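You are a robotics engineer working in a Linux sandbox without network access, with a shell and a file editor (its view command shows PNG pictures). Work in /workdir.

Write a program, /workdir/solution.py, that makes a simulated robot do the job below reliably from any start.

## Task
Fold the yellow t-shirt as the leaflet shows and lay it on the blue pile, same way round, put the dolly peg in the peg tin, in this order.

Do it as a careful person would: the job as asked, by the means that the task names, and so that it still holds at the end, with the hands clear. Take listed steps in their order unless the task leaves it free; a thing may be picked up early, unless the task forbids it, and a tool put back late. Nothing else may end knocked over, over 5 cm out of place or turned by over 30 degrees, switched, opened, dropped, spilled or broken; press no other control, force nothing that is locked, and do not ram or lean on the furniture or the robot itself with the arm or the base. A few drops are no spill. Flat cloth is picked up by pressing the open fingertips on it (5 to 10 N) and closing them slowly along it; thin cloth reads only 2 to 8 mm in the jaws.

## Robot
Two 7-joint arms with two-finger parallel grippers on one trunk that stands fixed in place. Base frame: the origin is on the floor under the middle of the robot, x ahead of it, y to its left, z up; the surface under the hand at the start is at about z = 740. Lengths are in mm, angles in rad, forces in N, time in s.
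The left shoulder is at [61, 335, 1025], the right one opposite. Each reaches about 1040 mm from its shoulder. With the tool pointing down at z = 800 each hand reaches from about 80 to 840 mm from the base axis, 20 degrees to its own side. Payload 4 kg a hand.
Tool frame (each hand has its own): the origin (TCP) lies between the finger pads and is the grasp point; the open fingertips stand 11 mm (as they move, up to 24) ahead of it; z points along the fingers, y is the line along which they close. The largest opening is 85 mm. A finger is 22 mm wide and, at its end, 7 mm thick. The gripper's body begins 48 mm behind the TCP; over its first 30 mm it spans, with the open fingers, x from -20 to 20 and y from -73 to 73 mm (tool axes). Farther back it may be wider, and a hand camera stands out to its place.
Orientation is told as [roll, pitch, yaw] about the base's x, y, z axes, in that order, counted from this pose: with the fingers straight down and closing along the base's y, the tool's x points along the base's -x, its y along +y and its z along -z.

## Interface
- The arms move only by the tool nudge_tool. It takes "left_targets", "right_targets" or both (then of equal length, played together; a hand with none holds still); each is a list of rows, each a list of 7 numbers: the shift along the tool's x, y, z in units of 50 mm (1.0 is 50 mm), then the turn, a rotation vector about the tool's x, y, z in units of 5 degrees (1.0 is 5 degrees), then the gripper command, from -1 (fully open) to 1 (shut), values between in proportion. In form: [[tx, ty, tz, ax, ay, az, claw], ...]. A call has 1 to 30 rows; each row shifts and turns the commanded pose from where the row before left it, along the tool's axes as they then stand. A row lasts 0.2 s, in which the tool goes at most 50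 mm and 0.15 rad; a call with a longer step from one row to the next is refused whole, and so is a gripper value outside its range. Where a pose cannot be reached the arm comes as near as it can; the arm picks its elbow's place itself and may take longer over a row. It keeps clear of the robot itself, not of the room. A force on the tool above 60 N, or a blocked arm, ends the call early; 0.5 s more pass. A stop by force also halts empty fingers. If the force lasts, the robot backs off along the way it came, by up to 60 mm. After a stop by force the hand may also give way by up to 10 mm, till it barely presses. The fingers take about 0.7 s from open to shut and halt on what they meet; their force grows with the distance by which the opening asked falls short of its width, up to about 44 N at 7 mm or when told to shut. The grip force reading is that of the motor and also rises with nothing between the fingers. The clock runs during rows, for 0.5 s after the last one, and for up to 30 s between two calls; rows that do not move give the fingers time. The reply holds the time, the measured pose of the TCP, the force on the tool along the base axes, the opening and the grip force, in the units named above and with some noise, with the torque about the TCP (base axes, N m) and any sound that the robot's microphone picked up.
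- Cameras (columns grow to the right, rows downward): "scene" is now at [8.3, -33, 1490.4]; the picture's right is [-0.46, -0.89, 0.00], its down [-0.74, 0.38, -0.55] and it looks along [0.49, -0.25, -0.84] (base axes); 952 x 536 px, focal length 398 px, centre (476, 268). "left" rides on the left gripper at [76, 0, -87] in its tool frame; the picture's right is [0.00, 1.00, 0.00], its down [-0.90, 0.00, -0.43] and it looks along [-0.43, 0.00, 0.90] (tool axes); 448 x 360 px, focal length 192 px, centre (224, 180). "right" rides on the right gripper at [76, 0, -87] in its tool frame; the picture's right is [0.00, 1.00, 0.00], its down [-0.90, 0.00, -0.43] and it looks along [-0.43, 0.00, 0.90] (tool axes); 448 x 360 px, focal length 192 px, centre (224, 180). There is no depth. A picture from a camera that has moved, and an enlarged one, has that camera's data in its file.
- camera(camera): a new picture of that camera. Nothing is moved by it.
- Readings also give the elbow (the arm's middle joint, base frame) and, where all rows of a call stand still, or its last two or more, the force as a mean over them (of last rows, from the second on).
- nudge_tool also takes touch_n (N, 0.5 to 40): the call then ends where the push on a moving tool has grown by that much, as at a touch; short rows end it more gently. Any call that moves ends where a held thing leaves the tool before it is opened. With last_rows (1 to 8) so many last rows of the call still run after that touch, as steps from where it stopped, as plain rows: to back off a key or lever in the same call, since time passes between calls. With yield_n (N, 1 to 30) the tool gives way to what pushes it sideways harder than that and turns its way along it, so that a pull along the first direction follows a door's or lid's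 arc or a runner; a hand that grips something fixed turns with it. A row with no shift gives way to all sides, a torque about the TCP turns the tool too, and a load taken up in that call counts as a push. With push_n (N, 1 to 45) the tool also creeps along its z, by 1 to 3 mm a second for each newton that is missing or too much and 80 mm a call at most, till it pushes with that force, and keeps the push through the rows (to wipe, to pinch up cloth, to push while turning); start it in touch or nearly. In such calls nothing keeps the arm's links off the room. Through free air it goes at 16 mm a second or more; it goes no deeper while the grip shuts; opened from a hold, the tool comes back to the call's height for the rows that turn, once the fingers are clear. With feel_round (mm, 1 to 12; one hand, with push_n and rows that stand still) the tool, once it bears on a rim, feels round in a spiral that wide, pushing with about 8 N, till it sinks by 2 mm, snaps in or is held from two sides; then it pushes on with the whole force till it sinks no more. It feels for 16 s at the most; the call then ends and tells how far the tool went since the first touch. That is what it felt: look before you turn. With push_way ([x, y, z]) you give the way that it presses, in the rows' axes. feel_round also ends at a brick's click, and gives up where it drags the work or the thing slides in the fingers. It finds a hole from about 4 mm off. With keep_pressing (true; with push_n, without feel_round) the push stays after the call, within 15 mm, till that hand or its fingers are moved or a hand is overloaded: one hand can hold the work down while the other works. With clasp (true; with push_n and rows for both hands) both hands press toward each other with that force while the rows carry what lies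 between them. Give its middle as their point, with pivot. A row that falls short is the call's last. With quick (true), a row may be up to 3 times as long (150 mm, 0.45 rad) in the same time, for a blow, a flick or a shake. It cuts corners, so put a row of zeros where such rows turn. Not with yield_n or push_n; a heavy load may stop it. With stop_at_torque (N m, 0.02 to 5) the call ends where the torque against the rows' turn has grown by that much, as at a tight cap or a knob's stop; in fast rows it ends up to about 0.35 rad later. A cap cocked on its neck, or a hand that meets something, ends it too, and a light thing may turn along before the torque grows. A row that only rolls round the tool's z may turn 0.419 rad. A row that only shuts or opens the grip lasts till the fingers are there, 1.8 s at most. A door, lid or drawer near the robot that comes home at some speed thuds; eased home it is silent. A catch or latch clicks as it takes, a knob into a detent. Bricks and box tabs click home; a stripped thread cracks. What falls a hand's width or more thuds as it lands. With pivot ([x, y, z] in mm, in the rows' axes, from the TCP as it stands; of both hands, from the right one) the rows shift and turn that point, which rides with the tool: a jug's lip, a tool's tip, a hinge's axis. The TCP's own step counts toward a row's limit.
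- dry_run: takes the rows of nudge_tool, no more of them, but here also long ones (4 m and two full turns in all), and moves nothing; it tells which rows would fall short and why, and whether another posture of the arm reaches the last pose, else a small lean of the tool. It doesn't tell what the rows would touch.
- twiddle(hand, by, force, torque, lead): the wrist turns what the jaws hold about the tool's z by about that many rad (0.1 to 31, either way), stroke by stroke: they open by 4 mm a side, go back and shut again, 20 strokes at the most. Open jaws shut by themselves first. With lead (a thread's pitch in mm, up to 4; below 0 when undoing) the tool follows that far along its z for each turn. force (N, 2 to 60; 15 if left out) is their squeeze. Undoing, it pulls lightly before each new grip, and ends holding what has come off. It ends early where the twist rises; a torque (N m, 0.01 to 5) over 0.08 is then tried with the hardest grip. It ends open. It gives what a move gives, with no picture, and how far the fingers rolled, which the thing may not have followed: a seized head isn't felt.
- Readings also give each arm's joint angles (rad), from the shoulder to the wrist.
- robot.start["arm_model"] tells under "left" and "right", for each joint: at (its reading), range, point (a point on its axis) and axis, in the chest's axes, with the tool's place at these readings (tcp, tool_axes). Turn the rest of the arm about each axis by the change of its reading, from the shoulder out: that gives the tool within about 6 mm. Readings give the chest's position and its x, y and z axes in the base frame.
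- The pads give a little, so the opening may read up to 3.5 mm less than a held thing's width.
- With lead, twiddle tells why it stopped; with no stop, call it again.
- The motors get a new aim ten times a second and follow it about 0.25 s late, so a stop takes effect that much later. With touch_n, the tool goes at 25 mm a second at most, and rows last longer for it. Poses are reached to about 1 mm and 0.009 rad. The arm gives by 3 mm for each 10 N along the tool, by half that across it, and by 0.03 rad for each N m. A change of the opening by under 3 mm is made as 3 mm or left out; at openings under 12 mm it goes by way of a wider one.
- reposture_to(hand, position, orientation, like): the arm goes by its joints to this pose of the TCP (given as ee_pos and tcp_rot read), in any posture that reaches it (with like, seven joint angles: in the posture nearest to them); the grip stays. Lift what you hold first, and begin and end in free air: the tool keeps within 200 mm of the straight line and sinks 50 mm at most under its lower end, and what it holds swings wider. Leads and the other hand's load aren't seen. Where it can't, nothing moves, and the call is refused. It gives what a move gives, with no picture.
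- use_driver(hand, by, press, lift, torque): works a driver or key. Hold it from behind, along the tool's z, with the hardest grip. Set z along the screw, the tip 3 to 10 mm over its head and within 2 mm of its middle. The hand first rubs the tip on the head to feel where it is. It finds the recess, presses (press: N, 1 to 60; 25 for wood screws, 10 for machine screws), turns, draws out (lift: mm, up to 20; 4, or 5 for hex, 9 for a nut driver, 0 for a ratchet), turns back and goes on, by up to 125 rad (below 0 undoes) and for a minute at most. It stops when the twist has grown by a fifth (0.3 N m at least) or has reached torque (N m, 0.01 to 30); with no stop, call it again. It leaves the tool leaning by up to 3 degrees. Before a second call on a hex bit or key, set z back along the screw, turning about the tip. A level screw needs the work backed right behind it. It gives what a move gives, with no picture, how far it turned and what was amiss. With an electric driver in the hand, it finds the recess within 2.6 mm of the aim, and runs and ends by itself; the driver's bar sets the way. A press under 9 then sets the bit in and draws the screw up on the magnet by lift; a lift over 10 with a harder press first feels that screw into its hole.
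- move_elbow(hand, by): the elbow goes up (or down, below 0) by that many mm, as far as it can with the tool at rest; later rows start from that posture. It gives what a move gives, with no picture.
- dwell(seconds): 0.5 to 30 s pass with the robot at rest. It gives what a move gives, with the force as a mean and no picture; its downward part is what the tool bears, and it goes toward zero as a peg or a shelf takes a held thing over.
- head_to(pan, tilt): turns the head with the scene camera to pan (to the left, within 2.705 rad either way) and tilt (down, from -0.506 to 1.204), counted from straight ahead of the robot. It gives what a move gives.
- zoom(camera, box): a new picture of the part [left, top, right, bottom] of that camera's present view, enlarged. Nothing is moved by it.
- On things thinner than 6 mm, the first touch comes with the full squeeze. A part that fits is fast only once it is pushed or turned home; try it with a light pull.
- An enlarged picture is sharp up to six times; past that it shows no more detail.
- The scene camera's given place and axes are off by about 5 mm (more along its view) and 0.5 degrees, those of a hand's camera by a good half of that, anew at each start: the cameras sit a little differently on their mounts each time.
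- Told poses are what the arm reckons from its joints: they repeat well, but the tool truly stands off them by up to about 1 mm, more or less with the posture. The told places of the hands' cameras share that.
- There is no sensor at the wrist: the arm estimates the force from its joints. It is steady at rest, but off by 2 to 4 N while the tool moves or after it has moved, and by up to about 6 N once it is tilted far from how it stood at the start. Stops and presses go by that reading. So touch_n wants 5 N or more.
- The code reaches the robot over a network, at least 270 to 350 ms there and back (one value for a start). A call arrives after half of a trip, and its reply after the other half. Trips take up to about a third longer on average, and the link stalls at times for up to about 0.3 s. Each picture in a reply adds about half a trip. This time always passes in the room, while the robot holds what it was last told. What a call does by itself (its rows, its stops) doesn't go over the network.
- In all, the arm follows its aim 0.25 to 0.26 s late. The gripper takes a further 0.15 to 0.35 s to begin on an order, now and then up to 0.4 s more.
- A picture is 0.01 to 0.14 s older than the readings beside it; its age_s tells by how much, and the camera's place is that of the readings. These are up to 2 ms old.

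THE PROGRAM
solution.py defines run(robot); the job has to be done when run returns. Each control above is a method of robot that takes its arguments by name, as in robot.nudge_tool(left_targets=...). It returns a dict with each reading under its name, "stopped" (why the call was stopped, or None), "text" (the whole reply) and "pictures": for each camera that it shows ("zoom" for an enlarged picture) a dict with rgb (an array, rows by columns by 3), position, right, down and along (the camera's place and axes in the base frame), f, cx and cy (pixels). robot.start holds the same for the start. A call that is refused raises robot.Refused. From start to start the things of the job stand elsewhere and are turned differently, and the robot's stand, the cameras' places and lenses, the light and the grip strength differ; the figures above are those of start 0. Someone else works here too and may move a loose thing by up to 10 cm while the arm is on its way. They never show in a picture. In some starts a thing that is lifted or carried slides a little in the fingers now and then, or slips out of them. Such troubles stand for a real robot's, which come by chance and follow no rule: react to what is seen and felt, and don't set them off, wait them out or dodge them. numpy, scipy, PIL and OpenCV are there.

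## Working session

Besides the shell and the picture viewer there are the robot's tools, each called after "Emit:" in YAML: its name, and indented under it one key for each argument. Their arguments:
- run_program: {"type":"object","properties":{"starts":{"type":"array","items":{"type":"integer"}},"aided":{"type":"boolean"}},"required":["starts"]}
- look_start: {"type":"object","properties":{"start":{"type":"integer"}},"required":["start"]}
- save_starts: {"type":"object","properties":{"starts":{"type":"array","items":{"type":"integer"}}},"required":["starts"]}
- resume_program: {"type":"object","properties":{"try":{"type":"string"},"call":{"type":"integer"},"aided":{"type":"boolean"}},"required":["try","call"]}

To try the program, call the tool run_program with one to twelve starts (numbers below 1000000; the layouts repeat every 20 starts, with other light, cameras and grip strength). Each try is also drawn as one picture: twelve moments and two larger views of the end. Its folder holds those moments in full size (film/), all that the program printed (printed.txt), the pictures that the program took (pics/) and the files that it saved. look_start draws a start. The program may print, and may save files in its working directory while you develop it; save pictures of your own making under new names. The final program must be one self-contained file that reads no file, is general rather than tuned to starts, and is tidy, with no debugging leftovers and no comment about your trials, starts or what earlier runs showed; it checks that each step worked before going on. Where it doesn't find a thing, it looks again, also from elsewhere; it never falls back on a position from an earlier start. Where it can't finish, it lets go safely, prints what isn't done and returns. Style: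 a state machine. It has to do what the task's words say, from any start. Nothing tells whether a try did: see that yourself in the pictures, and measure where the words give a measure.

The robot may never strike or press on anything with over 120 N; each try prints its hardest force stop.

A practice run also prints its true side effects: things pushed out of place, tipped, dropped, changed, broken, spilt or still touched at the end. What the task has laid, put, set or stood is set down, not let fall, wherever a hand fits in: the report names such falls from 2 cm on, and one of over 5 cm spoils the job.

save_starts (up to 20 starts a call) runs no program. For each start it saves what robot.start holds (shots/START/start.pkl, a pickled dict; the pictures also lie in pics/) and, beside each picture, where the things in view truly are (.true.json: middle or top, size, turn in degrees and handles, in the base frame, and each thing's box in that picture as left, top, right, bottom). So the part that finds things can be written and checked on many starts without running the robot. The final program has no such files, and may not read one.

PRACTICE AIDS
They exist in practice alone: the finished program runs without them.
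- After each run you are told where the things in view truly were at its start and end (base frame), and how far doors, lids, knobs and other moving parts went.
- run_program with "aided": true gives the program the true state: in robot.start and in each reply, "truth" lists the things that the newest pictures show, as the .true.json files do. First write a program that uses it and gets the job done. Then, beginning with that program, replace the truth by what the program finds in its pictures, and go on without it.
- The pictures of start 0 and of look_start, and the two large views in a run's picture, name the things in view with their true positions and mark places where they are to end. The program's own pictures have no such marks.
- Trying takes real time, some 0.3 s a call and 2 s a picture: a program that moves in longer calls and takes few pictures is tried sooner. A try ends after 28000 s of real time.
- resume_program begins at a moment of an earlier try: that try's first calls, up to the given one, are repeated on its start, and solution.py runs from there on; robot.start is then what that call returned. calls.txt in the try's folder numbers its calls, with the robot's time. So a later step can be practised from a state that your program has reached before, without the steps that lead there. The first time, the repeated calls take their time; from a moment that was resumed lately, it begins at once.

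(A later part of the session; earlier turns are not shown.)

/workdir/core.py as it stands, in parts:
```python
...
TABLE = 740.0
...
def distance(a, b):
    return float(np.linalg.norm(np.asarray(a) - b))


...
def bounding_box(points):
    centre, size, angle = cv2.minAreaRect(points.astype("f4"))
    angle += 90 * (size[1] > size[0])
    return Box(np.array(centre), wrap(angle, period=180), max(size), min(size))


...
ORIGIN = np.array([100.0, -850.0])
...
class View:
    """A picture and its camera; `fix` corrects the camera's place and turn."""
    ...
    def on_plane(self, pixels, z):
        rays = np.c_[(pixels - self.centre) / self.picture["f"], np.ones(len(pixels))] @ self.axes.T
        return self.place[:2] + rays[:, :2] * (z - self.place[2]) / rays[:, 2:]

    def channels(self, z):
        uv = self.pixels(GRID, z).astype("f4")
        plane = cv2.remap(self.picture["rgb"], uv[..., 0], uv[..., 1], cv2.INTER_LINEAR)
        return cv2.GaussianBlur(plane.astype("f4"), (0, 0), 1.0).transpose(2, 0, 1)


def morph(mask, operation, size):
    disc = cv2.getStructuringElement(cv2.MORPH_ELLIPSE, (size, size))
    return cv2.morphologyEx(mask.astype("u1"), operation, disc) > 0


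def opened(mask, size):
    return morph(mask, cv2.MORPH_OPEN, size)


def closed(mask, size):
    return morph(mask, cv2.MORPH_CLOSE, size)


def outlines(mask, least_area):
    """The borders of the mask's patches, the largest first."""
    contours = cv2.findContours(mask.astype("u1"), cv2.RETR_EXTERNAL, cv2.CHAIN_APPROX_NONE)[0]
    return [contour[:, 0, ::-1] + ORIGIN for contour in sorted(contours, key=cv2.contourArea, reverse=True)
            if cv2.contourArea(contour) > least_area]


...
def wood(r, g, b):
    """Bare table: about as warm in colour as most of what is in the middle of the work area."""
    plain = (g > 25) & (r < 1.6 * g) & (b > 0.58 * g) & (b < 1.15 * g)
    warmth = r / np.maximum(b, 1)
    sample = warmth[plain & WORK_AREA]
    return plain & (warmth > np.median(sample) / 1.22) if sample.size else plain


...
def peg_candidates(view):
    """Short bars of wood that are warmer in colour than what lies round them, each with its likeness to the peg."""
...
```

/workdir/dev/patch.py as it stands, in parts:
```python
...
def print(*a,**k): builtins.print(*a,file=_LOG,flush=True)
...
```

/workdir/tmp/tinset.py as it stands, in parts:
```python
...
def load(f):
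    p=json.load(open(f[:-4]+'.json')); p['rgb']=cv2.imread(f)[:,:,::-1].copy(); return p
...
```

```bash
cd /workdir && sed -n 420,800p core.py
```

```text
                like=[-0.46, 0.33, 0.0, 1.9, 0.0, 1.0, 2.03])
        except self.robot.Refused:
            return False
        self.now[hand] = self.measured(hand, p[3], self.now[hand][6])
        return distance(self.now[hand][:3], p[:3]) < 12

    def rest(self, *hands):
        """Brings hands to their rest, in the posture from which all steps begin."""
        for hand in hands or SIDE:
            if not self.reposture(hand):
                self.move_roughly({hand: [alter(self.now[hand], z=TABLE + 200), rest_pose(hand)]})
                if not self.reposture(hand):
                    raise Trouble(f"the {hand} arm does not get to its rest")

    def withdraw(self, last=None):
        """Moves the hands apart and to their rest; `last` has to unwind on its way."""
        keys = {}
        for hand, p in self.now.items():
            outward = SIDE[hand] * np.clip(SIDE[hand] * (rest_pose(hand)[1] - p[1]), 0, 80)
            keys[hand] = [alter(p, (min(0, 520 - p[0]), outward), z=TABLE + 140)]
        if last:
            keys[last] = [rest_pose(last)]
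        self.move_roughly(keys)
        self.rest(*sorted(SIDE, key=lambda hand: hand == last))


# ---------------------------------------------------------------- seeing
# Pictures are mapped onto level planes, at one pixel to the millimetre.

ORIGIN = np.array([100.0, -850.0])
GRID = np.stack(np.mgrid[0:850, 0:1650], -1) + ORIGIN
WORK_AREA = (abs(GRID[..., 0] - 480) < 200) & (abs(GRID[..., 1] + 100) < 600)
CAMERAS = ("scene", "left", "right")


class View:
    """A picture and its camera; `fix` corrects the camera's place and turn."""

    def __init__(self, picture, camera, fix=np.zeros(6)):
        self.picture, self.camera = picture, camera
        told = np.array([picture["right"], picture["down"], picture["along"]], float).T
        self.place = np.array(picture["position"], float) + told @ fix[:3]
        self.axes = told @ Rotation.from_rotvec(fix[3:], degrees=True).as_matrix()
        self.centre = np.array([picture["cx"], picture["cy"]]) - 0.5

    def pixels(self, xy, z):
        q = (np.concatenate([xy, np.full(xy.shape[:-1] + (1,), z)], -1) - self.place) @ self.axes
        return self.centre + self.picture["f"] * q[..., :2] / np.maximum(q[..., 2:], 1.0)

    def on_plane(self, pixels, z):
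        rays = np.c_[(pixels - self.centre) / self.picture["f"], np.ones(len(pixels))] @ self.axes.T
        return self.place[:2] + rays[:, :2] * (z - self.place[2]) / rays[:, 2:]

    def channels(self, z):
        uv = self.pixels(GRID, z).astype("f4")
        plane = cv2.remap(self.picture["rgb"], uv[..., 0], uv[..., 1], cv2.INTER_LINEAR)
        return cv2.GaussianBlur(plane.astype("f4"), (0, 0), 1.0).transpose(2, 0, 1)


def morph(mask, operation, size):
    disc = cv2.getStructuringElement(cv2.MORPH_ELLIPSE, (size, size))
    return cv2.morphologyEx(mask.astype("u1"), operation, disc) > 0


def opened(mask, size):
    return morph(mask, cv2.MORPH_OPEN, size)


def closed(mask, size):
    return morph(mask, cv2.MORPH_CLOSE, size)


def outlines(mask, least_area):
    """The borders of the mask's patches, the largest first."""
    contours = cv2.findContours(mask.astype("u1"), cv2.RETR_EXTERNAL, cv2.CHAIN_APPROX_NONE)[0]
    return [contour[:, 0, ::-1] + ORIGIN for contour in sorted(contours, key=cv2.contourArea, reverse=True)
            if cv2.contourArea(contour) > least_area]


def filled(outline):
    mask = np.zeros(GRID.shape[:2], "u1")
    return cv2.fillPoly(mask, [np.round(outline - ORIGIN)[:, ::-1].astype("i4")], 1) > 0


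def yellow(r, g, b):
    score = g - 1.25 * b
    sure = opened((score > 0.22 * g + 12) & (r > 0.9 * g) & (r < 1.4 * g), 7)
    if not sure.any():
        return sure
    return opened((score > 0.4 * np.median(score[sure])) & (r > 0.85 * g) & (r < 1.5 * g), 5)


def blue(r, g, b):
    return opened((b > 1.3 * r + 4) & (b > 1.1 * g), 7)


def red(r, g, b):
    return opened(closed((r > 1.75 * g) & (r > 1.75 * b) & (r > 25), 9), 5)


def wood(r, g, b):
    """Bare table: about as warm in colour as most of what is in the middle of the work area."""
    plain = (g > 25) & (r < 1.6 * g) & (b > 0.58 * g) & (b < 1.15 * g)
    warmth = r / np.maximum(b, 1)
    sample = warmth[plain & WORK_AREA]
    return plain & (warmth > np.median(sample) / 1.22) if sample.size else plain


def shirt_edges(view, z=CLOTH):
    """The yellow cloth's outline, and which of its points lie against bare table."""
    channels = view.channels(z)
    found = outlines(yellow(*channels), 5000)
    if not found:
        return None
    outward = normals(found[0])
    i, j = np.clip(found[0] + 6 * outward - ORIGIN, 0, np.array(GRID.shape[:2]) - 1).astype(int).T
    return found[0] + 0.5 * outward, wood(*channels)[i, j]


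def find_shirt(view, z=CLOTH):
    """The cloth's outline, if most of it is in plain sight."""
    edges = shirt_edges(view, z)
    return edges[0] if edges and edges[1].mean() > 0.6 else None


def shows_print(view, outline):
    return np.sum(red(*view.channels(CLOTH)) & filled(outline)) > 1500


def find_bundle(view, colour, low, high, margin):
    """A folded shirt, collar away from the robot: what has its colour both at its foot and at its top."""
    for outline in outlines(colour(*view.channels(low)) & colour(*view.channels(high)), 20000):
        bundle = Bundle(outline, 180)
        if (abs(2 * bundle.half - FOLDED_WIDTH) < margin and abs(bundle.length - FOLDED_LENGTH) < margin
                and bundle.area > (1 - margin / 150) * 2 * bundle.half * bundle.length):
            return bundle
    return None


def find_pile(view):
    return find_bundle(view, blue, TABLE + 4, PILE_TOP - 6, margin=20)


def find_shirt_on_pile(view):
    return find_bundle(view, yellow, PILE_TOP + 4, PILE_TOP + 22, margin=50)


def find_tin(view):
    """What is red at the height of the rim, and red or behind the pile at the tin's foot."""
    foot = view.channels(TABLE + 2)
    for outline in outlines(red(*view.channels(TIN_RIM)) & closed(red(*foot) | blue(*foot) | yellow(*foot), 9), 4000):
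        box = bounding_box(outline)
        hull = cv2.contourArea(cv2.convexHull(outline.astype("f4")))
        if 126 < box.length < 152 and 64 < box.width < 105 and hull > 0.85 * box.length * box.width:
            # The far rim is the true one: the near wall adds to the patch where the pile hides its foot.
            away = unit(wrap(box.angle + 90, bearing(box.centre - view.place[:2]), 180))
            return box._replace(centre=box.centre + away * (box.width - TIN_WIDTH) / 2, width=TIN_WIDTH)
    return None


def peg_candidates(view):
    """Short bars of wood that are warmer in colour than what lies round them, each with its likeness to the peg."""
    r, g, b = view.channels(TABLE + 12)
    table = wood(r, g, b)
    if not table.any():
        return []
    warmth = np.clip(r - b, 0, 255) * (r < 1.65 * g)
    contrast = warmth / np.maximum(cv2.medianBlur(warmth.astype("u1"), 61), 0.9 * np.median(warmth[table])) - 1
    shirt = morph(opened((b < 0.58 * g) & (r < 1.45 * g), 19), cv2.MORPH_DILATE, 11)
    ground = table | shirt | red(r, g, b) | blue(r, g, b)
    bars = []
    for least in (0.2, 0.33, 0.5):
        for outline in outlines(opened(closed(opened((contrast > least) & ~shirt, 3), 11), 7), 600):
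            box = bounding_box(outline)
            if 72 < box.length < 112 and 10 < box.width < 32:
                inside = filled(outline)
                around = morph(inside, cv2.MORPH_DILATE, 31) & ~inside
                size = np.exp(-((box.length - 93) / 22) ** 2 - ((box.width - 18) / 16) ** 2)
                solid = inside.sum() / (box.length * box.width)
                bars.append((min(contrast[inside].mean(), 0.7) * size * solid ** 2 * ground[around].mean() ** 2, box))
    return bars


def find_peg(view, plausible):
    bars = [bar for bar in peg_candidates(view) if bar[0] > 0.12 and plausible(bar[1].centre)]
    return max(bars, key=lambda bar: bar[0])[1] if bars else None


def find_free_spot(view, wish, barred=False):
    """The place next to `wish` with bare table all round it."""
    bare = closed(wood(*view.channels(TABLE)), 15) & ~np.asarray(barred)
    spots = GRID[cv2.distanceTransform(bare.astype("u1"), cv2.DIST_L2, 5) > 65]
    gaps = np.linalg.norm(spots - wish, axis=1)
    return spots[np.argmin(gaps)] if np.any(gaps < 150) else None


def calibrate(views):
    """Corrections of the cameras' mounts that make the shirt's outline agree with the first view."""
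    spread = np.array([[5, 5, 8, 0.5, 0.5, 0.5]] + [[3, 3, 4, 0.3, 0.3, 0.3]] * 2).ravel()
    seen = [(view, shirt_edges(view)) for view in views]
    seen = [(view, view.pixels(edges[0], CLOTH), edges[1]) for view, edges in seen if edges]

    def on_table(fixes, k, pick=slice(None)):
        view, pixels, _ = seen[k]
        fix = fixes.reshape(3, 6)[CAMERAS.index(view.camera)]
        return View(view.picture, view.camera, fix).on_plane(pixels[pick], CLOTH)

    def misfit(fixes):
        gaps = [np.sum((on_table(fixes, k, i) - on_table(fixes, 0, j)) * outward[j], 1) / 3 for k, i, j in pairs]
        return np.concatenate(gaps + [0.7 * fixes / spread])

    fixes = np.zeros(18)
    for gate in (25, 12, 6, 4):
        reference, free = on_table(fixes, 0), np.flatnonzero(seen[0][2])
        outward, tree, pairs = normals(reference), cKDTree(reference[free]), []
        for k in range(1, len(seen)):
            points = on_table(fixes, k)
            gap, j = tree.query(points)
            alike = np.sum(normals(points) * outward[free[j]], 1) > 0.85
            i = np.flatnonzero(seen[k][2] & (gap < gate) & alike)[::4]
            pairs.append((k, i, free[j[i]]))
        fixes = least_squares(misfit, fixes, loss="soft_l1", x_scale=spread).x
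    return dict(zip(CAMERAS, fixes.reshape(3, 6)))


class Eyes:
    """Takes pictures, and looks from other places for what they do not show."""

    def __init__(self, robot, arms):
        self.robot, self.arms = robot, arms
        self.fix = {camera: np.zeros(6) for camera in CAMERAS}
        self.last = self.scene = None

    def turn_head(self, pan=HEAD_PAN):
        self.robot.head_to(pan=pan, tilt=HEAD_TILT)

    def look(self, camera="scene"):
        self.last = View(self.robot.camera(camera=camera)["pictures"][camera], camera, self.fix[camera])
        if camera == "scene":
            self.scene = self.last
        return self.last

    def look_closely(self, centre, reach):
        corners = self.scene.pixels(centre + reach * np.array([[1, 1], [1, -1], [-1, 1], [-1, -1]]), TABLE)
        size = np.array(self.scene.picture["rgb"].shape[1::-1]) - 1
        box = np.clip([corners.min(0), corners.max(0)], 0, size).astype(int).ravel().tolist()
        self.last = View(self.robot.zoom(camera="scene", box=box)["pictures"]["zoom"], "scene", self.fix["scene"])
        return self.last

    def search(self, name, find, first=None):
        """What `find` makes of the first view that shows the thing. The hands must be free."""
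        found = find(first or self.look())
        for attempt in (self.with_hands_raised, self.with_head_turned, self.with_hand_cameras):
            if found is None:
                found = attempt(find)
        if found is None:
            raise Trouble(f"the {name} is not to be seen")
        return found

    def with_hands_raised(self, find):
        self.arms.move({hand: [alter(rest_pose(hand), up=170)] for hand in SIDE})
        found = find(self.look())
        self.arms.move({hand: [rest_pose(hand)] for hand in SIDE})
        return found

    def with_head_turned(self, find):
        found = None
        for pan in (HEAD_PAN + 0.6, HEAD_PAN - 0.6):
            if found is None:
                self.turn_head(pan)
                found = find(self.look())
        self.turn_head()
        self.look()
        return found

    def with_hand_cameras(self, find):
        found = None
        for hand, side in SIDE.items():
            for y in (500, 330, 160):
                if found is None:
                    self.arms.move({hand: [pose((450, side * y), TABLE + 230, side * 90, opening=85)]})
                    found = find(self.look(hand))
            self.arms.rest(hand)
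        return found

    def check_unmoved(self, outline, z=CLOTH):
        """The arms can only hide cloth: where it shows beyond its outline, it has been moved."""
        beyond = yellow(*self.look().channels(z)) & ~morph(filled(outline), cv2.MORPH_DILATE, 13)
        near = morph(filled(outline), cv2.MORPH_DILATE, 41)
        if np.sum(beyond & near) > 400:
            raise Trouble("the shirt has been moved")


# ---------------------------------------------------------------- the job

class State(Enum):
    SURVEY = "find the things"
    CLEAR_PEG = "move the peg out of the shirt's way"
    TURN_FACE_DOWN = "spread the shirt face down"
    FOLD_RIGHT = "fold its right side in"
    FOLD_LEFT = "fold its left side in"
    FOLD_HEM = "fold its hem up to the collar"
    LAY_ON_PILE = "turn it over onto the pile"
    CHECK_PILE = "check that it lies square on the pile"
    LOOK_FOR_PEG = "find the peg"
    PASS_PEG = "bring the peg within reach of the right hand"
    PEG_TO_TIN = "put the peg in the tin"
    DONE = "done"


AFTER_TROUBLE = {State.CLEAR_PEG: State.SURVEY, State.TURN_FACE_DOWN: State.SURVEY,
                 State.PASS_PEG: State.LOOK_FOR_PEG, State.PEG_TO_TIN: State.LOOK_FOR_PEG}


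class Job:
    """The state machine: each state is a method that does its step and names the next state."""

    def __init__(self, robot):
        self.robot = robot
        self.arms = Arms(robot)
        self.eyes = Eyes(robot, self.arms)
        self.start_views = [View(robot.start["pictures"][hand], hand) for hand in SIDE]
        self.visits = Counter()
        self.overview = self.shirt = self.spread = self.pile = self.peg = self.tin = None
        self.place = None           # where the collar of the face-down shirt is to lie
        self.peg_hand = None        # the hand that holds the peg
        self.no_peg_at = []         # places where a closer look showed no peg

    def run(self):
        state = State.SURVEY
        while state is not State.DONE:
            self.visits[state] += 1
            if self.visits[state] > ATTEMPTS * (2 if state in AFTER_TROUBLE.values() else 1):
                steps = list(State)
                print("Not done:", "; ".join(step.value for step in steps[steps.index(state):-1]))
                return
            try:
                state = getattr(self, state.name.lower())()
            except (Trouble, ValueError, self.robot.Refused) as trouble:
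                print(f"Could not {state.value}: {trouble}")
                self.let_go_safely()
                state = AFTER_TROUBLE.get(state, state)

    def let_go_safely(self):
        """Sets down whatever is held and takes the hands away; goes on even if a part fails."""
        arms = self.arms

        def put_down():
            if arms.trail:
                arms.take_back()
            elif self.peg_hand and self.holds_peg():
                arms.touch_down(self.peg_hand, TABLE + PEG_GRIP - 3)

        def lift_off():
            opened_hands = {hand: alter(p, opening=max(p[6], 28)) for hand, p in arms.now.items()}
            arms.release({hand: [p, alter(p, z=max(p[2], TABLE + 140))] for hand, p in opened_hands.items()})

        for part in (put_down, lift_off, arms.withdraw):
            try:
                part()
            except (Trouble, self.robot.Refused) as trouble:
                print(f"While letting go: {trouble}")
        self.peg_hand, self.start_views = None, []

    # -------- the shirt

    def survey(self):
        self.eyes.turn_head()
        self.arms.rest()
        outline, self.overview = self.eyes.search("shirt", find_shirt), self.eyes.last
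        if not shows_print(self.overview, outline):
            self.spread = self.look_at_shirt(Garment, CLOTH, outline.mean(0))
            return State.FOLD_RIGHT
        self.measure_spread_shirt([])
        self.pile = self.eyes.search("pile", find_pile)
        if not self.pile.collar_is_back():
            print("The pile's collar does not seem to point away from the robot.")
        hem = self.shirt.at(self.shirt.foot(self.shirt.middle), self.shirt.middle)
        sleeve_span = np.ptp(self.shirt.v) / 2
        self.place = np.array([hem[0] + np.interp(hem[0], [190, 350], [25, -5]),
                               max(0, self.pile.outline[:, 1].max() + sleeve_span + 16)])
```

```bash
cd /workdir && sed -n 800,1200p core.py
```

```text
                               max(0, self.pile.outline[:, 1].max() + sleeve_span + 16)])
        self.peg = self.search_peg()
        return State.CLEAR_PEG if self.swept_by_shirt(ends_of(self.peg)).any() else State.TURN_FACE_DOWN

    def measure_spread_shirt(self, more_views):
        told = [View(view.picture, view.camera) for view in [self.overview] + self.start_views + more_views]
        self.eyes.fix = calibrate(told)
        self.overview = View(told[0].picture, told[0].camera, self.eyes.fix[told[0].camera])
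        self.shirt = Garment(shirt_edges(self.overview)[0], 180)

    def swept_by_shirt(self, points):
        """Which points the shirt will cover or brush as it is turned face down."""
        by_sleeve = points[..., 0] < self.place[0] + 0.58 * self.shirt.length
        middle = max(self.place[1], self.shirt.outline[:, 1].mean())
        edge = np.where(by_sleeve, self.place[1] + np.ptp(self.shirt.v) / 2, middle + self.shirt.half)
        return points[..., 1] < edge + 35

    def look_at_shirt(self, kind, z, centre=None):
        """The face-down shirt, with u running away from the robot."""
        view = self.eyes.look_closely(self.spread.outline.mean(0) if centre is None else centre, 295)
        return kind(self.eyes.search("shirt", lambda v: find_shirt(v, z), view), 0)

    def shoulder_pinches(self):
        shirt, poses = self.shirt, {}
        for hand, side in SIDE.items():
            v = shirt.middle - side * SHOULDER_GRIP
            seam = shirt.end(v - 40, v + 40, -1)
            outward = wrap(shirt.angle - 180 - np.degrees(np.arctan(seam[1])))
            poses[hand] = pinch_pose(hand, shirt.at(seam(v), v), outward, side * 110, SHOULDER_PINCH)
        return poses

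    def turn_face_down(self):
        """Lifts the shirt by its shoulders, swings it out and lays it down toward the robot."""
        arms, eyes = self.arms, self.eyes
        arms.move({hand: [alter(p, z=TABLE + 110)] for hand, p in self.shoulder_pinches().items()})
        hand_views = [eyes.look(hand) for hand in SIDE]
        eyes.check_unmoved(self.shirt.outline)
        self.measure_spread_shirt(hand_views)
        arms.move({hand: [p] for hand, p in self.shoulder_pinches().items()})
        arms.pinch(SIDE, SHOULDER_PINCH)

        shirt, (x, y) = self.shirt, self.place
        half = distance(arms.now["left"][:2], arms.now["right"][:2]) / 2 + 6
        aside = (shirt.at(shirt.foot(shirt.middle), shirt.middle)[1] - y) / 2

        def both(*keys):
            return {hand: [pose((x + ahead, y + left + side * half), TABLE + height, side * 90, (-pitch, -side * roll))
                           for ahead, left, height, pitch, roll in keys] for hand, side in SIDE.items()}

        swing = both((300, aside, 300, 20, 5), (350, 0, 435, 45, 5), (490, 0, 435, 60, 5))
        arms.carry({hand: [alter(arms.now[hand], 25 * shirt.eu, up=50)] + swing[hand] for hand in SIDE}, step=42)
        arms.carry(both((445, 0, 385, 55, 5), (250, 0, 195, 35, 5), (85, 0, 35, 20, 2.5), (55, 0, 10, 20, 0)), step=30)
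        let_go = {hand: alter(p, opening=30) for hand, p in arms.now.items()}
        arms.release({hand: [p, alter(p, (-20, 0), up=25), alter(p, z=TABLE + 120)] for hand, p in let_go.items()})
        arms.withdraw()

        self.spread = self.look_at_shirt(Garment, CLOTH, self.place + (shirt.length / 2, 0))
        if shows_print(eyes.last, self.spread.outline) or self.spread.area < 0.8 * shirt.area:
            raise Trouble("it does not lie spread out face down")
        return State.FOLD_RIGHT

    def fold_right(self):
        self.fold_side(-1)
        return State.FOLD_LEFT

    def fold_left(self):
        self.fold_side(1)
        return State.FOLD_HEM

    def fold_side(self, side):
        """One hand takes the sleeve and the other the hem's corner, and they swing inward."""
        arms = self.arms
        hem_hand = "left" if side > 0 else "right"
        sleeve_hand = OTHER[hem_hand]
        shirt, middle = self.squared(self.look_at_shirt(Garment, CLOTH))
        out = side * shirt.ev

        v = side * (np.max(side * shirt.v) - 30)
        sleeve, sleeve_out = edge_near(shirt.outline, shirt.at(shirt.end(v - 3, v + 3, -1)(v), v))
        u = shirt.foot(middle + side * 130) - 24
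        corner = shirt.at(u, shirt.side(u - 70, u, side)(u))
        outward = {sleeve_hand: wrap(sleeve_out, shirt.angle + side * 90), hem_hand: shirt.angle + side * 90}
        poses = {sleeve_hand: pinch_pose(sleeve_hand, sleeve, sleeve_out, -side * 150, SIDE_PINCH, lean=25),
                 hem_hand: pinch_pose(hem_hand, corner, outward[hem_hand], 0, SIDE_PINCH, lean=8)}
        overhang = {hand: poses[hand][:2] @ out - side * middle - line
                    for hand, line in ((sleeve_hand, SLEEVE_TURN), (hem_hand, HEM_TURN))}
        hands = [hand for hand in SIDE if overhang[hand] > 5]

        if hands:
            arms.move({hand: [alter(poses[hand], -out * 200 * (hand == sleeve_hand), z=TABLE + 90)] for hand in hands})
            self.eyes.check_unmoved(shirt.outline)
            arms.move({hand: [alter(poses[hand], z=TABLE + 45), poses[hand]] for hand in hands})
            arms.pinch(hands, SIDE_PINCH)
            paths, ways = {}, {}
            for hand in hands:
                p = poses[hand]
                ways[hand] = mirrored(unit(outward[hand]), out)
                if hand == hem_hand:
                    lean, height = 40 * ways[hand] + mirrored(p[4:6], out), 14
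                else:
                    # Close to the trunk, a stronger lean would bring the elbow against the neck.
                    lean = np.interp(p[0], [300, 440], [19, 35]) * ways[hand] - 10 * out
                    height = 16 if side > 0 else 12
                yaw = p[3] - 2 * (outward[hand] - outward[hem_hand])
                paths[hand] = arc(p, pose(p[:2] - 2 * overhang[hand] * out, TABLE + height, yaw, lean), 16)
            arms.carry(paths)
            self.slip_off(ways)
            arms.withdraw(last=hem_hand)

        outline = self.look_at_shirt(Garment, CLOTH).outline
        width = FOLDED_WIDTH if side > 0 else (FOLDED_WIDTH + np.ptp(self.spread.v)) / 2
        if np.ptp(outline @ shirt.ev) > width + 2.5 * TOLERANCE:
            raise Trouble("that side still sticks out")

    def squared(self, shirt):
        """The shirt squared to its left edge while that is unfolded, else to its right; and its middle line."""
        side, half = (1, self.spread.half) if shirt.half > 0.67 * self.spread.half else (-1, FOLDED_WIDTH / 2)
        if shirt.half < 0.93 * self.spread.half:
            shirt = Garment(shirt.outline, shirt.angle, square_to=(side,))
        return shirt, shirt.edge[side](shirt.waist) - side * half

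    def slip_off(self, ways):
        """Opens the fingers and draws them off the cloth's edge, each along its way."""
        keys = {}
        for hand, way in ways.items():
            p = alter(reachable(hand, self.arms.now[hand]), 4 * way, up=7, opening=22)
            keys[hand] = [p, alter(p, 25 * way, up=14), alter(p, 35 * way, up=100)]
        self.arms.release(keys)

    def fold_hem(self):
        arms = self.arms
        strip = self.look_at_shirt(Garment, CLOTH + 3)
        if strip.length > 1.5 * FOLDED_LENGTH:
            poses = {}
            for hand, side in SIDE.items():
                v = strip.middle + side * (strip.half - 20)
                poses[hand] = pinch_pose(hand, strip.at(strip.foot(v), v), strip.angle, side * 270, HEM_PINCH, lean=4)
            arms.move({hand: [alter(p, SIDE[hand] * 30 * strip.ev, z=TABLE + 70)] for hand, p in poses.items()})
            self.eyes.check_unmoved(strip.outline, CLOTH + 3)
            arms.move({hand: [alter(p, z=TABLE + 35), p] for hand, p in poses.items()})
            arms.pinch(SIDE, HEM_PINCH)
            hem = strip.collar + strip.length
            angle = bearing(strip.between_sides(hem - 70, hem - 15)
                            - strip.between_sides(strip.collar + 45, strip.collar + 105))
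            axis, fold = unit(angle), strip.at(strip.collar + strip.length / 2 + HEM_FOLD, strip.middle)
            flat = {hand: pose(fold + mirrored(p[:2] - fold, axis), TABLE + 24, p[3] + 2 * (angle - strip.angle), p[4:6])
                    for hand, p in poses.items()}
            for pitch in range(35, -1, -5):
                ends = {hand: tipped(p, -axis * pitch) for hand, p in flat.items()}
                if all(stretch(hand, p) > MIN_STRETCH + 5 for hand, p in ends.items()):
                    break
            arms.carry({hand: arc(poses[hand], ends[hand], 22) for hand in SIDE})
            self.slip_off({hand: -axis for hand in SIDE})
            arms.withdraw()
        if self.look_at_shirt(Bundle, TABLE + 14).length > FOLDED_LENGTH + 3 * TOLERANCE:
            raise Trouble("the hem is not at the collar")
        return State.LAY_ON_PILE

    def over_pile(self, hand, grip, roll, key):
        """A pose over the pile; `key` is the way from its near edge, the height and the pitch."""
        pile, (ahead, height, pitch) = self.pile, key
        xy = pile.at(pile.foot(pile.middle) - ahead, pile.middle - SIDE[hand] * grip)
        z = PILE_TOP + height + corner_drop(roll)
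        p = pose(xy, z, BUNDLE_YAW[hand] + pile.angle - 180, -pile.ev * SIDE[hand] * roll)
        return tipped(p, pile.eu * pitch)

    def plan_laying(self, grip, length):
        """The keys of the laying, and for each hand the least roll with which it reaches them all."""
        def reaches(hand, roll):
            return all(MIN_STRETCH + 7 < stretch(hand, self.over_pile(hand, grip, roll, key)) < MAX_STRETCH
                       for key in keys)

        landing = LAY_END + length + LAY_DRAG
        for pitch, most in ((15, 35), (20, 40), (30, 45), (40, 45), (45, 50), (50, 55), (55, 60)):
            for last in (10, 0, -10, -20, 20):
                keys = [(landing + 5, length + 32, pitch), (landing, length - 3, pitch),
                        (LAY_END + 50, 38, last), (LAY_END + 10, 17, last), (LAY_END, 14, last)]
                choices = {"left": range(20, most + 1, 5), "right": range(15, 31, 5)}
                rolls = {hand: next((roll for roll in choices[hand] if reaches(hand, roll)), None) for hand in SIDE}
                if None not in rolls.values():
                    return keys, rolls
        raise Trouble("the pile is out of reach")

    def lay_on_pile(self):
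        """Hangs the bundle by its fold, lands its collar end on the pile and lays it toward the robot."""
        arms, eyes = self.arms, self.eyes
        self.pile = eyes.search("pile", find_pile)
        bundle = self.look_at_shirt(Bundle, TABLE + 14)
        grip = bundle.half - 28
        length = bundle.foot(bundle.middle) - bundle.end(bundle.middle - grip, bundle.middle + grip, -1)(bundle.middle)
        keys, rolls = self.plan_laying(grip, length)
        poses = {}
        for hand, side in SIDE.items():
            v = bundle.middle + side * grip
            xy = bundle.at(bundle.foot(v) - BUNDLE_PINCH.depth + BUNDLE_PINCH.opening / 2, v)
            lean = side * rolls[hand] * bundle.ev
            p = on_cloth(pose(xy, 0, BUNDLE_YAW[hand] + bundle.angle, lean, BUNDLE_PINCH.opening), 8)
            poses[hand] = tipped(p, 10 * bundle.eu)     # the outer finger down to the table
        arms.move({hand: [alter(p, SIDE[hand] * 30 * bundle.ev, z=TABLE + 80)] for hand, p in poses.items()})
        eyes.check_unmoved(bundle.outline, TABLE + 14)
        arms.move({hand: [alter(p, z=TABLE + 50), p] for hand, p in poses.items()})
        arms.pinch(SIDE, BUNDLE_PINCH)
        arms.carry({hand: [alter(p, -40 * bundle.eu, z=z) for z in (TABLE + 110, PILE_TOP + keys[0][1])]
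                    for hand, p in arms.now.items()}, step=35)

        pile = find_pile(eyes.look())
        if pile and distance(pile.centre, self.pile.centre) > 12:
            self.pile = pile
        paths = {hand: [self.over_pile(hand, grip, rolls[hand], key) for key in keys] for hand in SIDE}
        arms.carry({hand: path[:1] for hand, path in paths.items()}, step=35, settle=6)
        arms.carry({hand: path[1:] for hand, path in paths.items()}, step=20)
        arms.release({hand: [alter(p, up=up, opening=40) for up in (3, 45, 100)] for hand, p in arms.now.items()})
        return State.CHECK_PILE

    def check_pile(self):
        self.arms.move({"left": [alter(rest_pose("left"), (0, -150), up=20)]})
        self.arms.rest()
        shirt, pile = self.eyes.search("folded shirt", find_shirt_on_pile), self.pile
        laid = Shape(shirt.outline, pile.angle)
        gaps = [np.percentile(mine, share) - np.percentile(theirs, share)
                for mine, theirs in ((laid.u, pile.u), (laid.v, pile.v)) for share in (3, 97)]
        if np.max(np.abs(gaps)) > 1.5 * TOLERANCE:
            print(f"Not done: an edge of the shirt lies {np.max(np.abs(gaps)):.0f} mm off the pile's.")
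        return State.LOOK_FOR_PEG

    # -------- the peg

    def search_peg(self):
        def plausible(centre):
            return all(distance(centre, place) > 30 for place in self.no_peg_at)

        try:
            return self.eyes.search("peg", lambda view: find_peg(view, plausible))
        except Trouble:
            self.no_peg_at.clear()
            raise

    def clear_peg(self):
        wish = self.place + (0.75 * self.shirt.length, 310)
        barred = self.swept_by_shirt(GRID)
        self.shift_peg(self.eyes.search("free place", lambda view: find_free_spot(view, wish, barred)))
        return State.SURVEY

    def look_for_peg(self):
        self.peg = self.search_peg()
        tin = self.tin = self.eyes.search("tin", find_tin)
        offsets = ends_of(self.peg) - tin.centre
        if (np.all(abs(offsets @ unit(tin.angle)) < tin.length / 2 + 5)
                and np.all(abs(offsets @ unit(tin.angle + 90)) < tin.width / 2 + 5)):
            return State.DONE
        within_reach = stretch("right", pose(self.peg.centre, TABLE + 70, 0)) < MAX_STRETCH - 30
        return State.PEG_TO_TIN if within_reach else State.PASS_PEG

    def pass_peg(self):
        wish = self.spread.outline.mean(0)
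        self.shift_peg(self.eyes.search("free place", lambda view: find_free_spot(view, wish)))
        return State.LOOK_FOR_PEG

    def holds_peg(self):
        return 9 < self.arms.width(self.peg_hand) < 24

    def pick_peg(self, hand):
        """Hovers over the peg till the hand's camera finds it where it was expected, then takes it."""
        arms, peg = self.arms, self.peg

        def over(box, height):
            easy = bearing(box.centre - shoulder(hand)[:2]) + SIDE[hand] * 115
            return pose(box.centre, TABLE + height, wrap(box.angle, easy, 180), opening=46)

        arms.move({hand: [over(peg, 110)]})
        for _ in range(ATTEMPTS):
            arms.move({hand: [over(peg, 60)]})
            expected = peg
            peg = find_peg(self.eyes.look(hand), lambda centre: distance(centre, expected.centre) < 130)
            if peg is None:
                self.no_peg_at.append(expected.centre)
                raise Trouble("the peg is not under the hand")
            if distance(peg.centre, expected.centre) < 12:
                break
        p = over(peg, 28)
        p[3] = wrap(p[3], arms.now[hand][3], 180)
        arms.move({hand: [p]})
        if arms.touch_down(hand, TABLE + PEG_GRIP) > TABLE + PEG_GRIP + 7:
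            raise Trouble("the fingers met something above the table")
        self.peg_hand, self.no_peg_at = hand, []
        arms.grip(hand, 0)
        self.carry_peg([alter(arms.now[hand], z=TABLE + 30)])

    def carry_peg(self, keys):
        self.arms.move({self.peg_hand: keys}, step=30)
        if not self.holds_peg():
            raise Trouble("the peg is not in the hand")

    def set_peg_down(self, floor):
        arms, hand = self.arms, self.peg_hand
        if arms.touch_down(hand, floor + PEG_GRIP - 4) > floor + PEG_GRIP + 14:
            raise Trouble("the peg met something on its way down")
        arms.grip(hand, 28)
        self.peg_hand = None
        arms.move({hand: [alter(arms.now[hand], z=TABLE + 140)]})
        arms.rest(hand)

    def shift_peg(self, spot):
        self.pick_peg("left")
        self.carry_peg([pose(spot, TABLE + 30, 90)])
        self.set_peg_down(TABLE)

    def peg_to_tin(self):
        """Carries the peg low, round the pile, and stands it lengthwise in the tin."""
        tin = self.tin
        self.pick_peg("right")
        beside = self.pile.outline[:, 1].max() + 110
        yaw = wrap(tin.angle, -90, 180)
        lane = (tin.centre[0], max(beside, tin.centre[1] + 200))
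        self.carry_peg([pose((self.arms.now["right"][0], max(lane[1], self.arms.now["right"][1])), TABLE + 30, yaw),
                        pose(lane, TABLE + 30, yaw), pose(lane, TIN_RIM + 20, yaw)])
        tin = find_tin(self.eyes.look()) or tin
        self.carry_peg([pose(tin.centre, TIN_RIM + 20, wrap(tin.angle, yaw, 180))])
        self.set_peg_down(TIN_FLOOR)
        return State.LOOK_FOR_PEG


def run(robot):
    Job(robot).run()
```

```bash
cd /workdir && cat tmp/d7.py; echo ------; cat tmp/pegset.py; echo ------; cat dev/a1.py; echo -----; cat mk.sh; echo -----; cat dev/patch.py; ls runs | tail -30
```

```text
import sys,json,pickle,glob,cv2,numpy as np
sys.path.insert(0,'/workdir')
import core as C
np.set_printoptions(precision=0,suppress=True)
d='runs/025_start162'; fix=pickle.load(open(d+'/fix.pkl','rb')); ims=[]
for n in('121_scene','124_left','135_scene','142_right','181_right','168_right'):
    p=json.load(open(f'{d}/pics/{n}.json')); im=cv2.imread(f'{d}/pics/{n}.png'); p['rgb']=im[...,::-1].copy(); cam=n[4:]; v=C.View(p,cam,fix[cam])
    print(n,[(round(s,2),b.centre,round(b.length),round(b.width)) for s,b in C.peg_candidates(v)])
    ims.append(im if cam!='scene' else im[100:460,200:648])
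cv2.imwrite('tmp/a.png',np.vstack([np.hstack(ims[:3]),np.hstack(ims[3:])]))
------
import sys,glob,re,json,pickle,runpy,numpy as np,cv2,os
from multiprocessing import Pool
cv2.setNumThreads(1)
G=runpy.run_path('/workdir/core.py'); globals().update({k:v for k,v in G.items() if k[0]!='_'})
def load(f):
    p=json.load(open(f[:-4]+'.json')); p['rgb']=cv2.imread(f)[:,:,::-1].copy(); return p
def items(runs):
    out=[]
    for run in runs:
        for d in sorted(glob.glob(f'/workdir/runs/{run}_start*')):
            k=int(d.split('start')[1]); T=json.load(open(f'/workdir/shots/{k%20}/pics/000_scene.true.json'))['things']
            P=[t['centre'] for t in T if t['name']=='dolly peg']+[eval(x)['centre'] for x in re.findall(r"TRUTH (\{'name': 'dolly.*)",open(d+'/log.txt').read())]
            P=np.unique(np.array(P),axis=0)
            out+=[(f,P) for f in sorted(glob.glob(d+'/pics/*.png')) if 'zoom' not in f]
    return out
def cands(a):
    f,P=a; C=peg_candidates(View(load(f),'x')); T=[c for c in C if np.linalg.norm(P[:,:2]-c[1].centre,axis=1).min()<25]
    return f[14:],max([c[0] for c in T],default=0),max([(c[0],*c[1].centre) for c in C if not any(c is t for t in T)],default=(0,))
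if __name__=='__main__':
    with Pool(os.cpu_count()) as p: R=p.map(cands,items(sys.argv[1:]),4)
    np.set_printoptions(precision=2,suppress=True,linewidth=150)
    for cam in('scene','left','right'):
        A=np.array([t for f,t,_ in R if cam in f and t]); print(cam,len(A),np.percentile(A,[0,1,3,10,50,100]))
    print([(f,round(t,2)) for f,t,_ in sorted(R,key=lambda r:r[1]) if 0<t<.24][:20])
    for f,t,c in sorted(R,key=lambda r:-r[2][0])[:8]: print(f,round(t,2),np.array(c))
------
VARIANTS={k:dict(SHOULDER_GRIP=g) for ks,g in(((0,2,4,6,11,14),160.),((7,10,13,16,17,18),178.)) for k in ks}
def AFTER(job):
    arms,pile=job.arms,job.pile; h='right'
    for u,v,turn in((-40,-45,90),(-40,0,90),(-40,45,90),(65,0,0)):
        xy=pile.centre+u*pile.eu+v*pile.ev; p=pose(xy,PILE_TOP+55,wrap(pile.angle+turn,-100,180),opening=40)
        arms.move({h:[alter(p,up=20),p]}); z=arms.touch_down(h,PILE_TOP-4); print('PAT',z-PILE_TOP,arms.reading[h+'_ft_force'])
        arms.move({h:[p]})
    arms.move({h:[alter(rest_pose(h),up=40)]}); job.eyes.look(); scan(job,pile.centre)
-----
#!/bin/bash
cat core.py dev/patch.py ${1:+dev/$1.py} > solution.py; python3 -m py_compile solution.py; date
-----


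# ======== development patch
import builtins, time, pickle, traceback, sys
_LOG=open('log.txt','a'); _T0=time.time()
def print(*a,**k): builtins.print(*a,file=_LOG,flush=True)
np.set_printoptions(precision=1,suppress=True)
def _tag():
    f=sys._getframe(2); n=[]
    while f:
        if f.f_code.co_name not in('send','play','move','_send','run','<lambda>','_w','<module>'): n.append(f.f_code.co_name)
        if f.f_code.co_name=='run': break
        f=f.f_back
    return '<'.join(n[:3])
_send0=Arms.send
def _send(s,paths,**kw):
    tag=_tag()
    if hasattr(s.robot,'gaps') and isinstance(s.robot.gaps,dict): s.robot.tag=tag
    why=_send0(s,paths,**kw); l=s.reading
    ex=[x for x in l['text'].split('\n') if x and not x.startswith(('left_','right_','time','chest','head','truth','hardest','stops so')) and 'joints allow' not in x]
    if ex or why: print('   TEXT',tag,why,ex)
    print(tag,'t=%.1f real=%.0f'%(l['time'],time.time()-_T0),*['\n    %s %s tip%s F%s w%.1f g%.1f j%s'%(h[0],s.now[h],s.measured(h,0,0)[:3],l[h+'_ft_force'],l[h+'_width'],l[h+'_grip_force'],list(np.round(l[h+'_joint angles'],2).tolist())) for h in SIDE])
    return why
Arms.send=_send
_rp0=Arms.reposture
def _rp(s,h):
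    ok=_rp0(s,h)
    if not ok: print('NOREPOSTURE',h,s.now[h])
    return ok
Arms.reposture=_rp
for _s in State:
    if _s is State.DONE: continue
    def _mk(name,f):
        def _w(self):
            print('STATE',name,'t=%.0f'%self.arms.reading['time'])
            try: return f(self)
            except Exception as e:
                if not isinstance(e,Trouble): print(traceback.format_exc())
                raise
        return _w
    setattr(Job,_s.name.lower(),_mk(_s.name,getattr(Job,_s.name.lower())))
_las0=Job.look_at_shirt
def _las(s,kind,z,centre=None):
    g0=g=_las0(s,kind,z,centre); m=g.middle
    if s.spread and g.half>110: g,m=s.squared(g)
    print('SHAPE a %.1f mid %.0f w %.0f len %.0f area %.0f | L %.0f %.0f R %.0f %.0f'%(g.angle,g.middle,2*g.half,g.length,g.area/1000,*[sg*(g.side(u-30,u+30,sg)(u)-m) for sg in(1,-1) for u in(g.collar+80,g.collar+g.length-50)]))
    return g0
Job.look_at_shirt=_las
for _n in('with_hands_raised','with_head_turned','with_hand_cameras'):
    def _mk(name,f):
        def _w(self,find): print('SEARCH',name); return f(self,find)
        return _w
    setattr(Eyes,_n,_mk(_n,getattr(Eyes,_n)))
class _Spy:
    def __init__(s,r): s.__dict__['r']=r
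    def __getattr__(s,n):
        f=getattr(s.r,n)
        if n not in('camera','zoom'): return f
        def g(**k):
            o=f(**k)
            for t in o.get('truth',[]):
                if t['name'] in('yellow t-shirt','dolly peg'): print('TRUTH',{k:t[k] for k in t if k not in('box','size')})
            return o
        return g
def which(robot):
    key=tuple(robot.start['left_ee_pos'][:2])
    L={0:(531.1,113.4),1:(486.5,242.2),2:(514.7,173.2),3:(433.0,153.6),4:(451.7,83.8),5:(457.5,45.8),6:(554.2,293.8),7:(492.3,230.4),8:(465.8,280.9),9:(509.9,187.6),10:(523.5,346.0),11:(509.1,188.6),12:(491.5,233.4),13:(470.1,272.6),14:(375.3,25.2),15:(548.2,304.2),16:(512.1,181.5),17:(423.5,178.8),18:(505.1,199.8),19:(497.9,219.0)}
    return min(L,key=lambda k:np.hypot(L[k][0]-key[0],L[k][1]-key[1]))
VARIANTS={}
def run(robot):
    V=VARIANTS.get(which(robot),{}); print('VARIANT',V); globals().update(V)
    job=Job(_Spy(robot)); job.run(); print('END t=%.0f'%job.arms.reading['time'])
    pickle.dump(job.eyes.fix,open('fix.pkl','wb'))
    if job.pile:
        job.eyes.look(); job.eyes.look_closely(job.pile.centre+(60,0),200); scan(job,job.pile.centre); AFTER(job)
def resumed(robot,fix):
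    robot.start.setdefault('pictures',{})
    for h in SIDE: robot.start['pictures'].setdefault(h,dict(right=[1,0,0],down=[0,1,0],along=[0,0,1],position=[0,0,0],cx=0,cy=0))
    job=Job(_Spy(robot)); job.eyes.fix['scene']=np.array(fix); job.eyes.look(); job.spread=Garment(find_shirt(job.eyes.scene),0); return job
_rel0=Arms.release
def _rel(s,keys):
    tag=_tag()
    def look(w):
        if isinstance(s.robot,_Spy) and type(s.robot.r).__name__!='Fake' and 'lay_on' in tag:
            for t in s.robot.r.camera(camera='scene').get('truth',[]):
                if t['name']=='yellow t-shirt': print('NECK',w,t['neck'],t['centre'])
    look('before'); _rel0(s,keys); look('after')
Arms.release=_rel
def scan(job,centre,z=PILE_TOP,hand='right'):
    arms=job.arms; V=[]; s=SIDE[hand]
    for d in((0,0),(60,0),(0,60),(-60,0),(0,-60)):
        arms.move({hand:[pose(centre+d+np.array([0,-s*20]),z+135,s*90,opening=85)]*3}); V.append(job.eyes.look(hand).picture)
    arms.move({hand:[alter(rest_pose(hand),up=40)]})
    import glob; pickle.dump((centre,z,V),open('scan%d.pkl'%len(glob.glob('scan*.pkl')),'wb'))
def AFTER(job): pass
023_start121
023_start123
023_start125
023_start128
023_start129
023_start135
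024_start140
024_start141
024_start142
024_start144
024_start146
024_start148
024_start149
024_start152
024_start153
024_start156
024_start157
024_start159
025_start160
025_start162
025_start164
025_start166
025_start167
025_start170
025_start171
025_start173
025_start174
025_start176
025_start177
025_start178
```

View /workdir/runs/025_start162/pics/142_right.png

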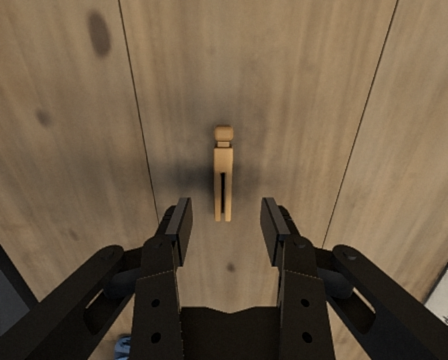

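```bash
cd /workdir && cat > tmp/d8.py <<'E'
import sys,json,pickle,glob,cv2,numpy as np
sys.path.insert(0,'/workdir')
import core as C
from core import *
d='runs/025_start162'; fix=pickle.load(open(d+'/fix.pkl','rb'))
n='142_right'
p=json.load(open(f'{d}/pics/{n}.json')); im=cv2.imread(f'{d}/pics/{n}.png'); p['rgb']=im[...,::-1].copy(); v=C.View(p,'right',fix['right'])
print('peg',p['rgb'][160,224],'table',p['rgb'][100,224],p['rgb'][170,190],p['rgb'][100,330])
r,g,b=v.channels(TABLE+12); table=wood(r,g,b)
warmth = np.clip(r - b, 0, 255) * (r < 1.65 * g)
contrast = warmth / np.maximum(cv2.medianBlur(warmth.astype("u1"), 61), 0.9 * np.median(warmth[table])) - 1
shirt = morph(opened((b < 0.58 * g) & (r < 1.45 * g), 19), cv2.MORPH_DILATE, 11)
c=v.on_plane(np.array([[224.,172]]),TABLE+12)[0]-ORIGIN; i,j=c.astype(int); s=np.s_[i-150:i+150,j-200:j+200]
f=lambda m: cv2.cvtColor((np.clip(m,0,1)*255).astype('u1')[s],cv2.COLOR_GRAY2BGR)
cv2.imwrite('tmp/a.png',np.vstack([np.hstack([np.dstack([b,g,r]).astype('u1')[s],f(table)]),np.hstack([f(contrast),f(shirt)])]))
E
python3 tmp/d8.py
```

```text
peg [170 131  83] table [125 105  83] [70 61 51] [156 130  98]
```

View /workdir/tmp/a.png

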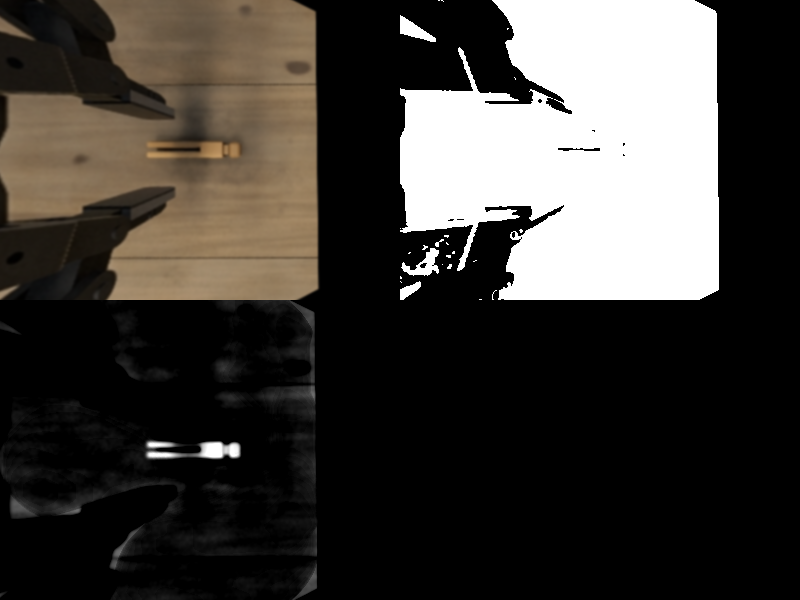

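```bash
cd /workdir && cat >> tmp/d8.py <<'E'
ims=[]
for least in (0.2,0.33,0.5):
    m0=(contrast>least)&~shirt; m1=opened(m0,3); m2=closed(m1,11); m3=opened(m2,7)
    print(least,[(bounding_box(o),cv2.contourArea(o.astype('f4'))) for o in outlines(m3,100) if distance(o.mean(0),c+ORIGIN)<80])
    s=np.s_[i-30:i+30,j-70:j+70]
    ims.append(np.hstack([f(m) for m in(m0,m1,m2,m3)]))
cv2.imwrite('tmp/a.png',cv2.resize(np.vstack(ims),None,fx=2,fy=2,interpolation=0))
print(peg_candidates(v))
E
python3 tmp/d8.py; grep -n "Could not\|STATE\|SEARCH" runs/025_start162/log.txt | tail -30
```

```text
peg [170 131  83] table [125 105  83] [70 61 51] [156 130  98]
0.2 [(Box(centre=array([437.5,  44.5]), angle=-90.0, length=45.0, width=17.0), 626.5), (Box(centre=array([437. ,  -9.5]), angle=-90.0, length=37.0, width=18.0), 532.0)]
0.33 [(Box(centre=array([438. ,  45.5]), angle=-90.0, length=41.0, width=16.0), 561.0), (Box(centre=array([437.5, -11.5]), angle=-90.0, length=31.0, width=17.0), 436.0)]
0.5 [(Box(centre=array([437.5,  46.5]), angle=-90.0, length=39.0, width=15.0), 493.0), (Box(centre=array([437.5, -13. ]), angle=-90.0, length=26.0, width=15.0), 329.5)]
[]
217:STATE LOOK_FOR_PEG t=264
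222:STATE PASS_PEG t=264
257:STATE LOOK_FOR_PEG t=291
262:SEARCH with_hands_raised
271:STATE PEG_TO_TIN t=298
280:Could not put the peg in the tin: the peg is not under the hand
287:STATE LOOK_FOR_PEG t=314
290:SEARCH with_hands_raised
299:SEARCH with_head_turned
306:SEARCH with_hand_cameras
337:Could not find the peg: the peg is not to be seen
344:STATE LOOK_FOR_PEG t=355
349:STATE PEG_TO_TIN t=355
358:Could not put the peg in the tin: the peg is not under the hand
365:STATE LOOK_FOR_PEG t=373
368:SEARCH with_hands_raised
377:SEARCH with_head_turned
384:SEARCH with_hand_cameras
415:Could not find the peg: the peg is not to be seen
422:STATE LOOK_FOR_PEG t=414
427:STATE PEG_TO_TIN t=414
436:Could not put the peg in the tin: the peg is not under the hand
443:STATE LOOK_FOR_PEG t=431
446:SEARCH with_hands_raised
455:SEARCH with_head_turned
462:SEARCH with_hand_cameras
493:Could not find the peg: the peg is not to be seen
500:STATE LOOK_FOR_PEG t=471
505:STATE PEG_TO_TIN t=471
514:Could not put the peg in the tin: the peg is not under the hand
```

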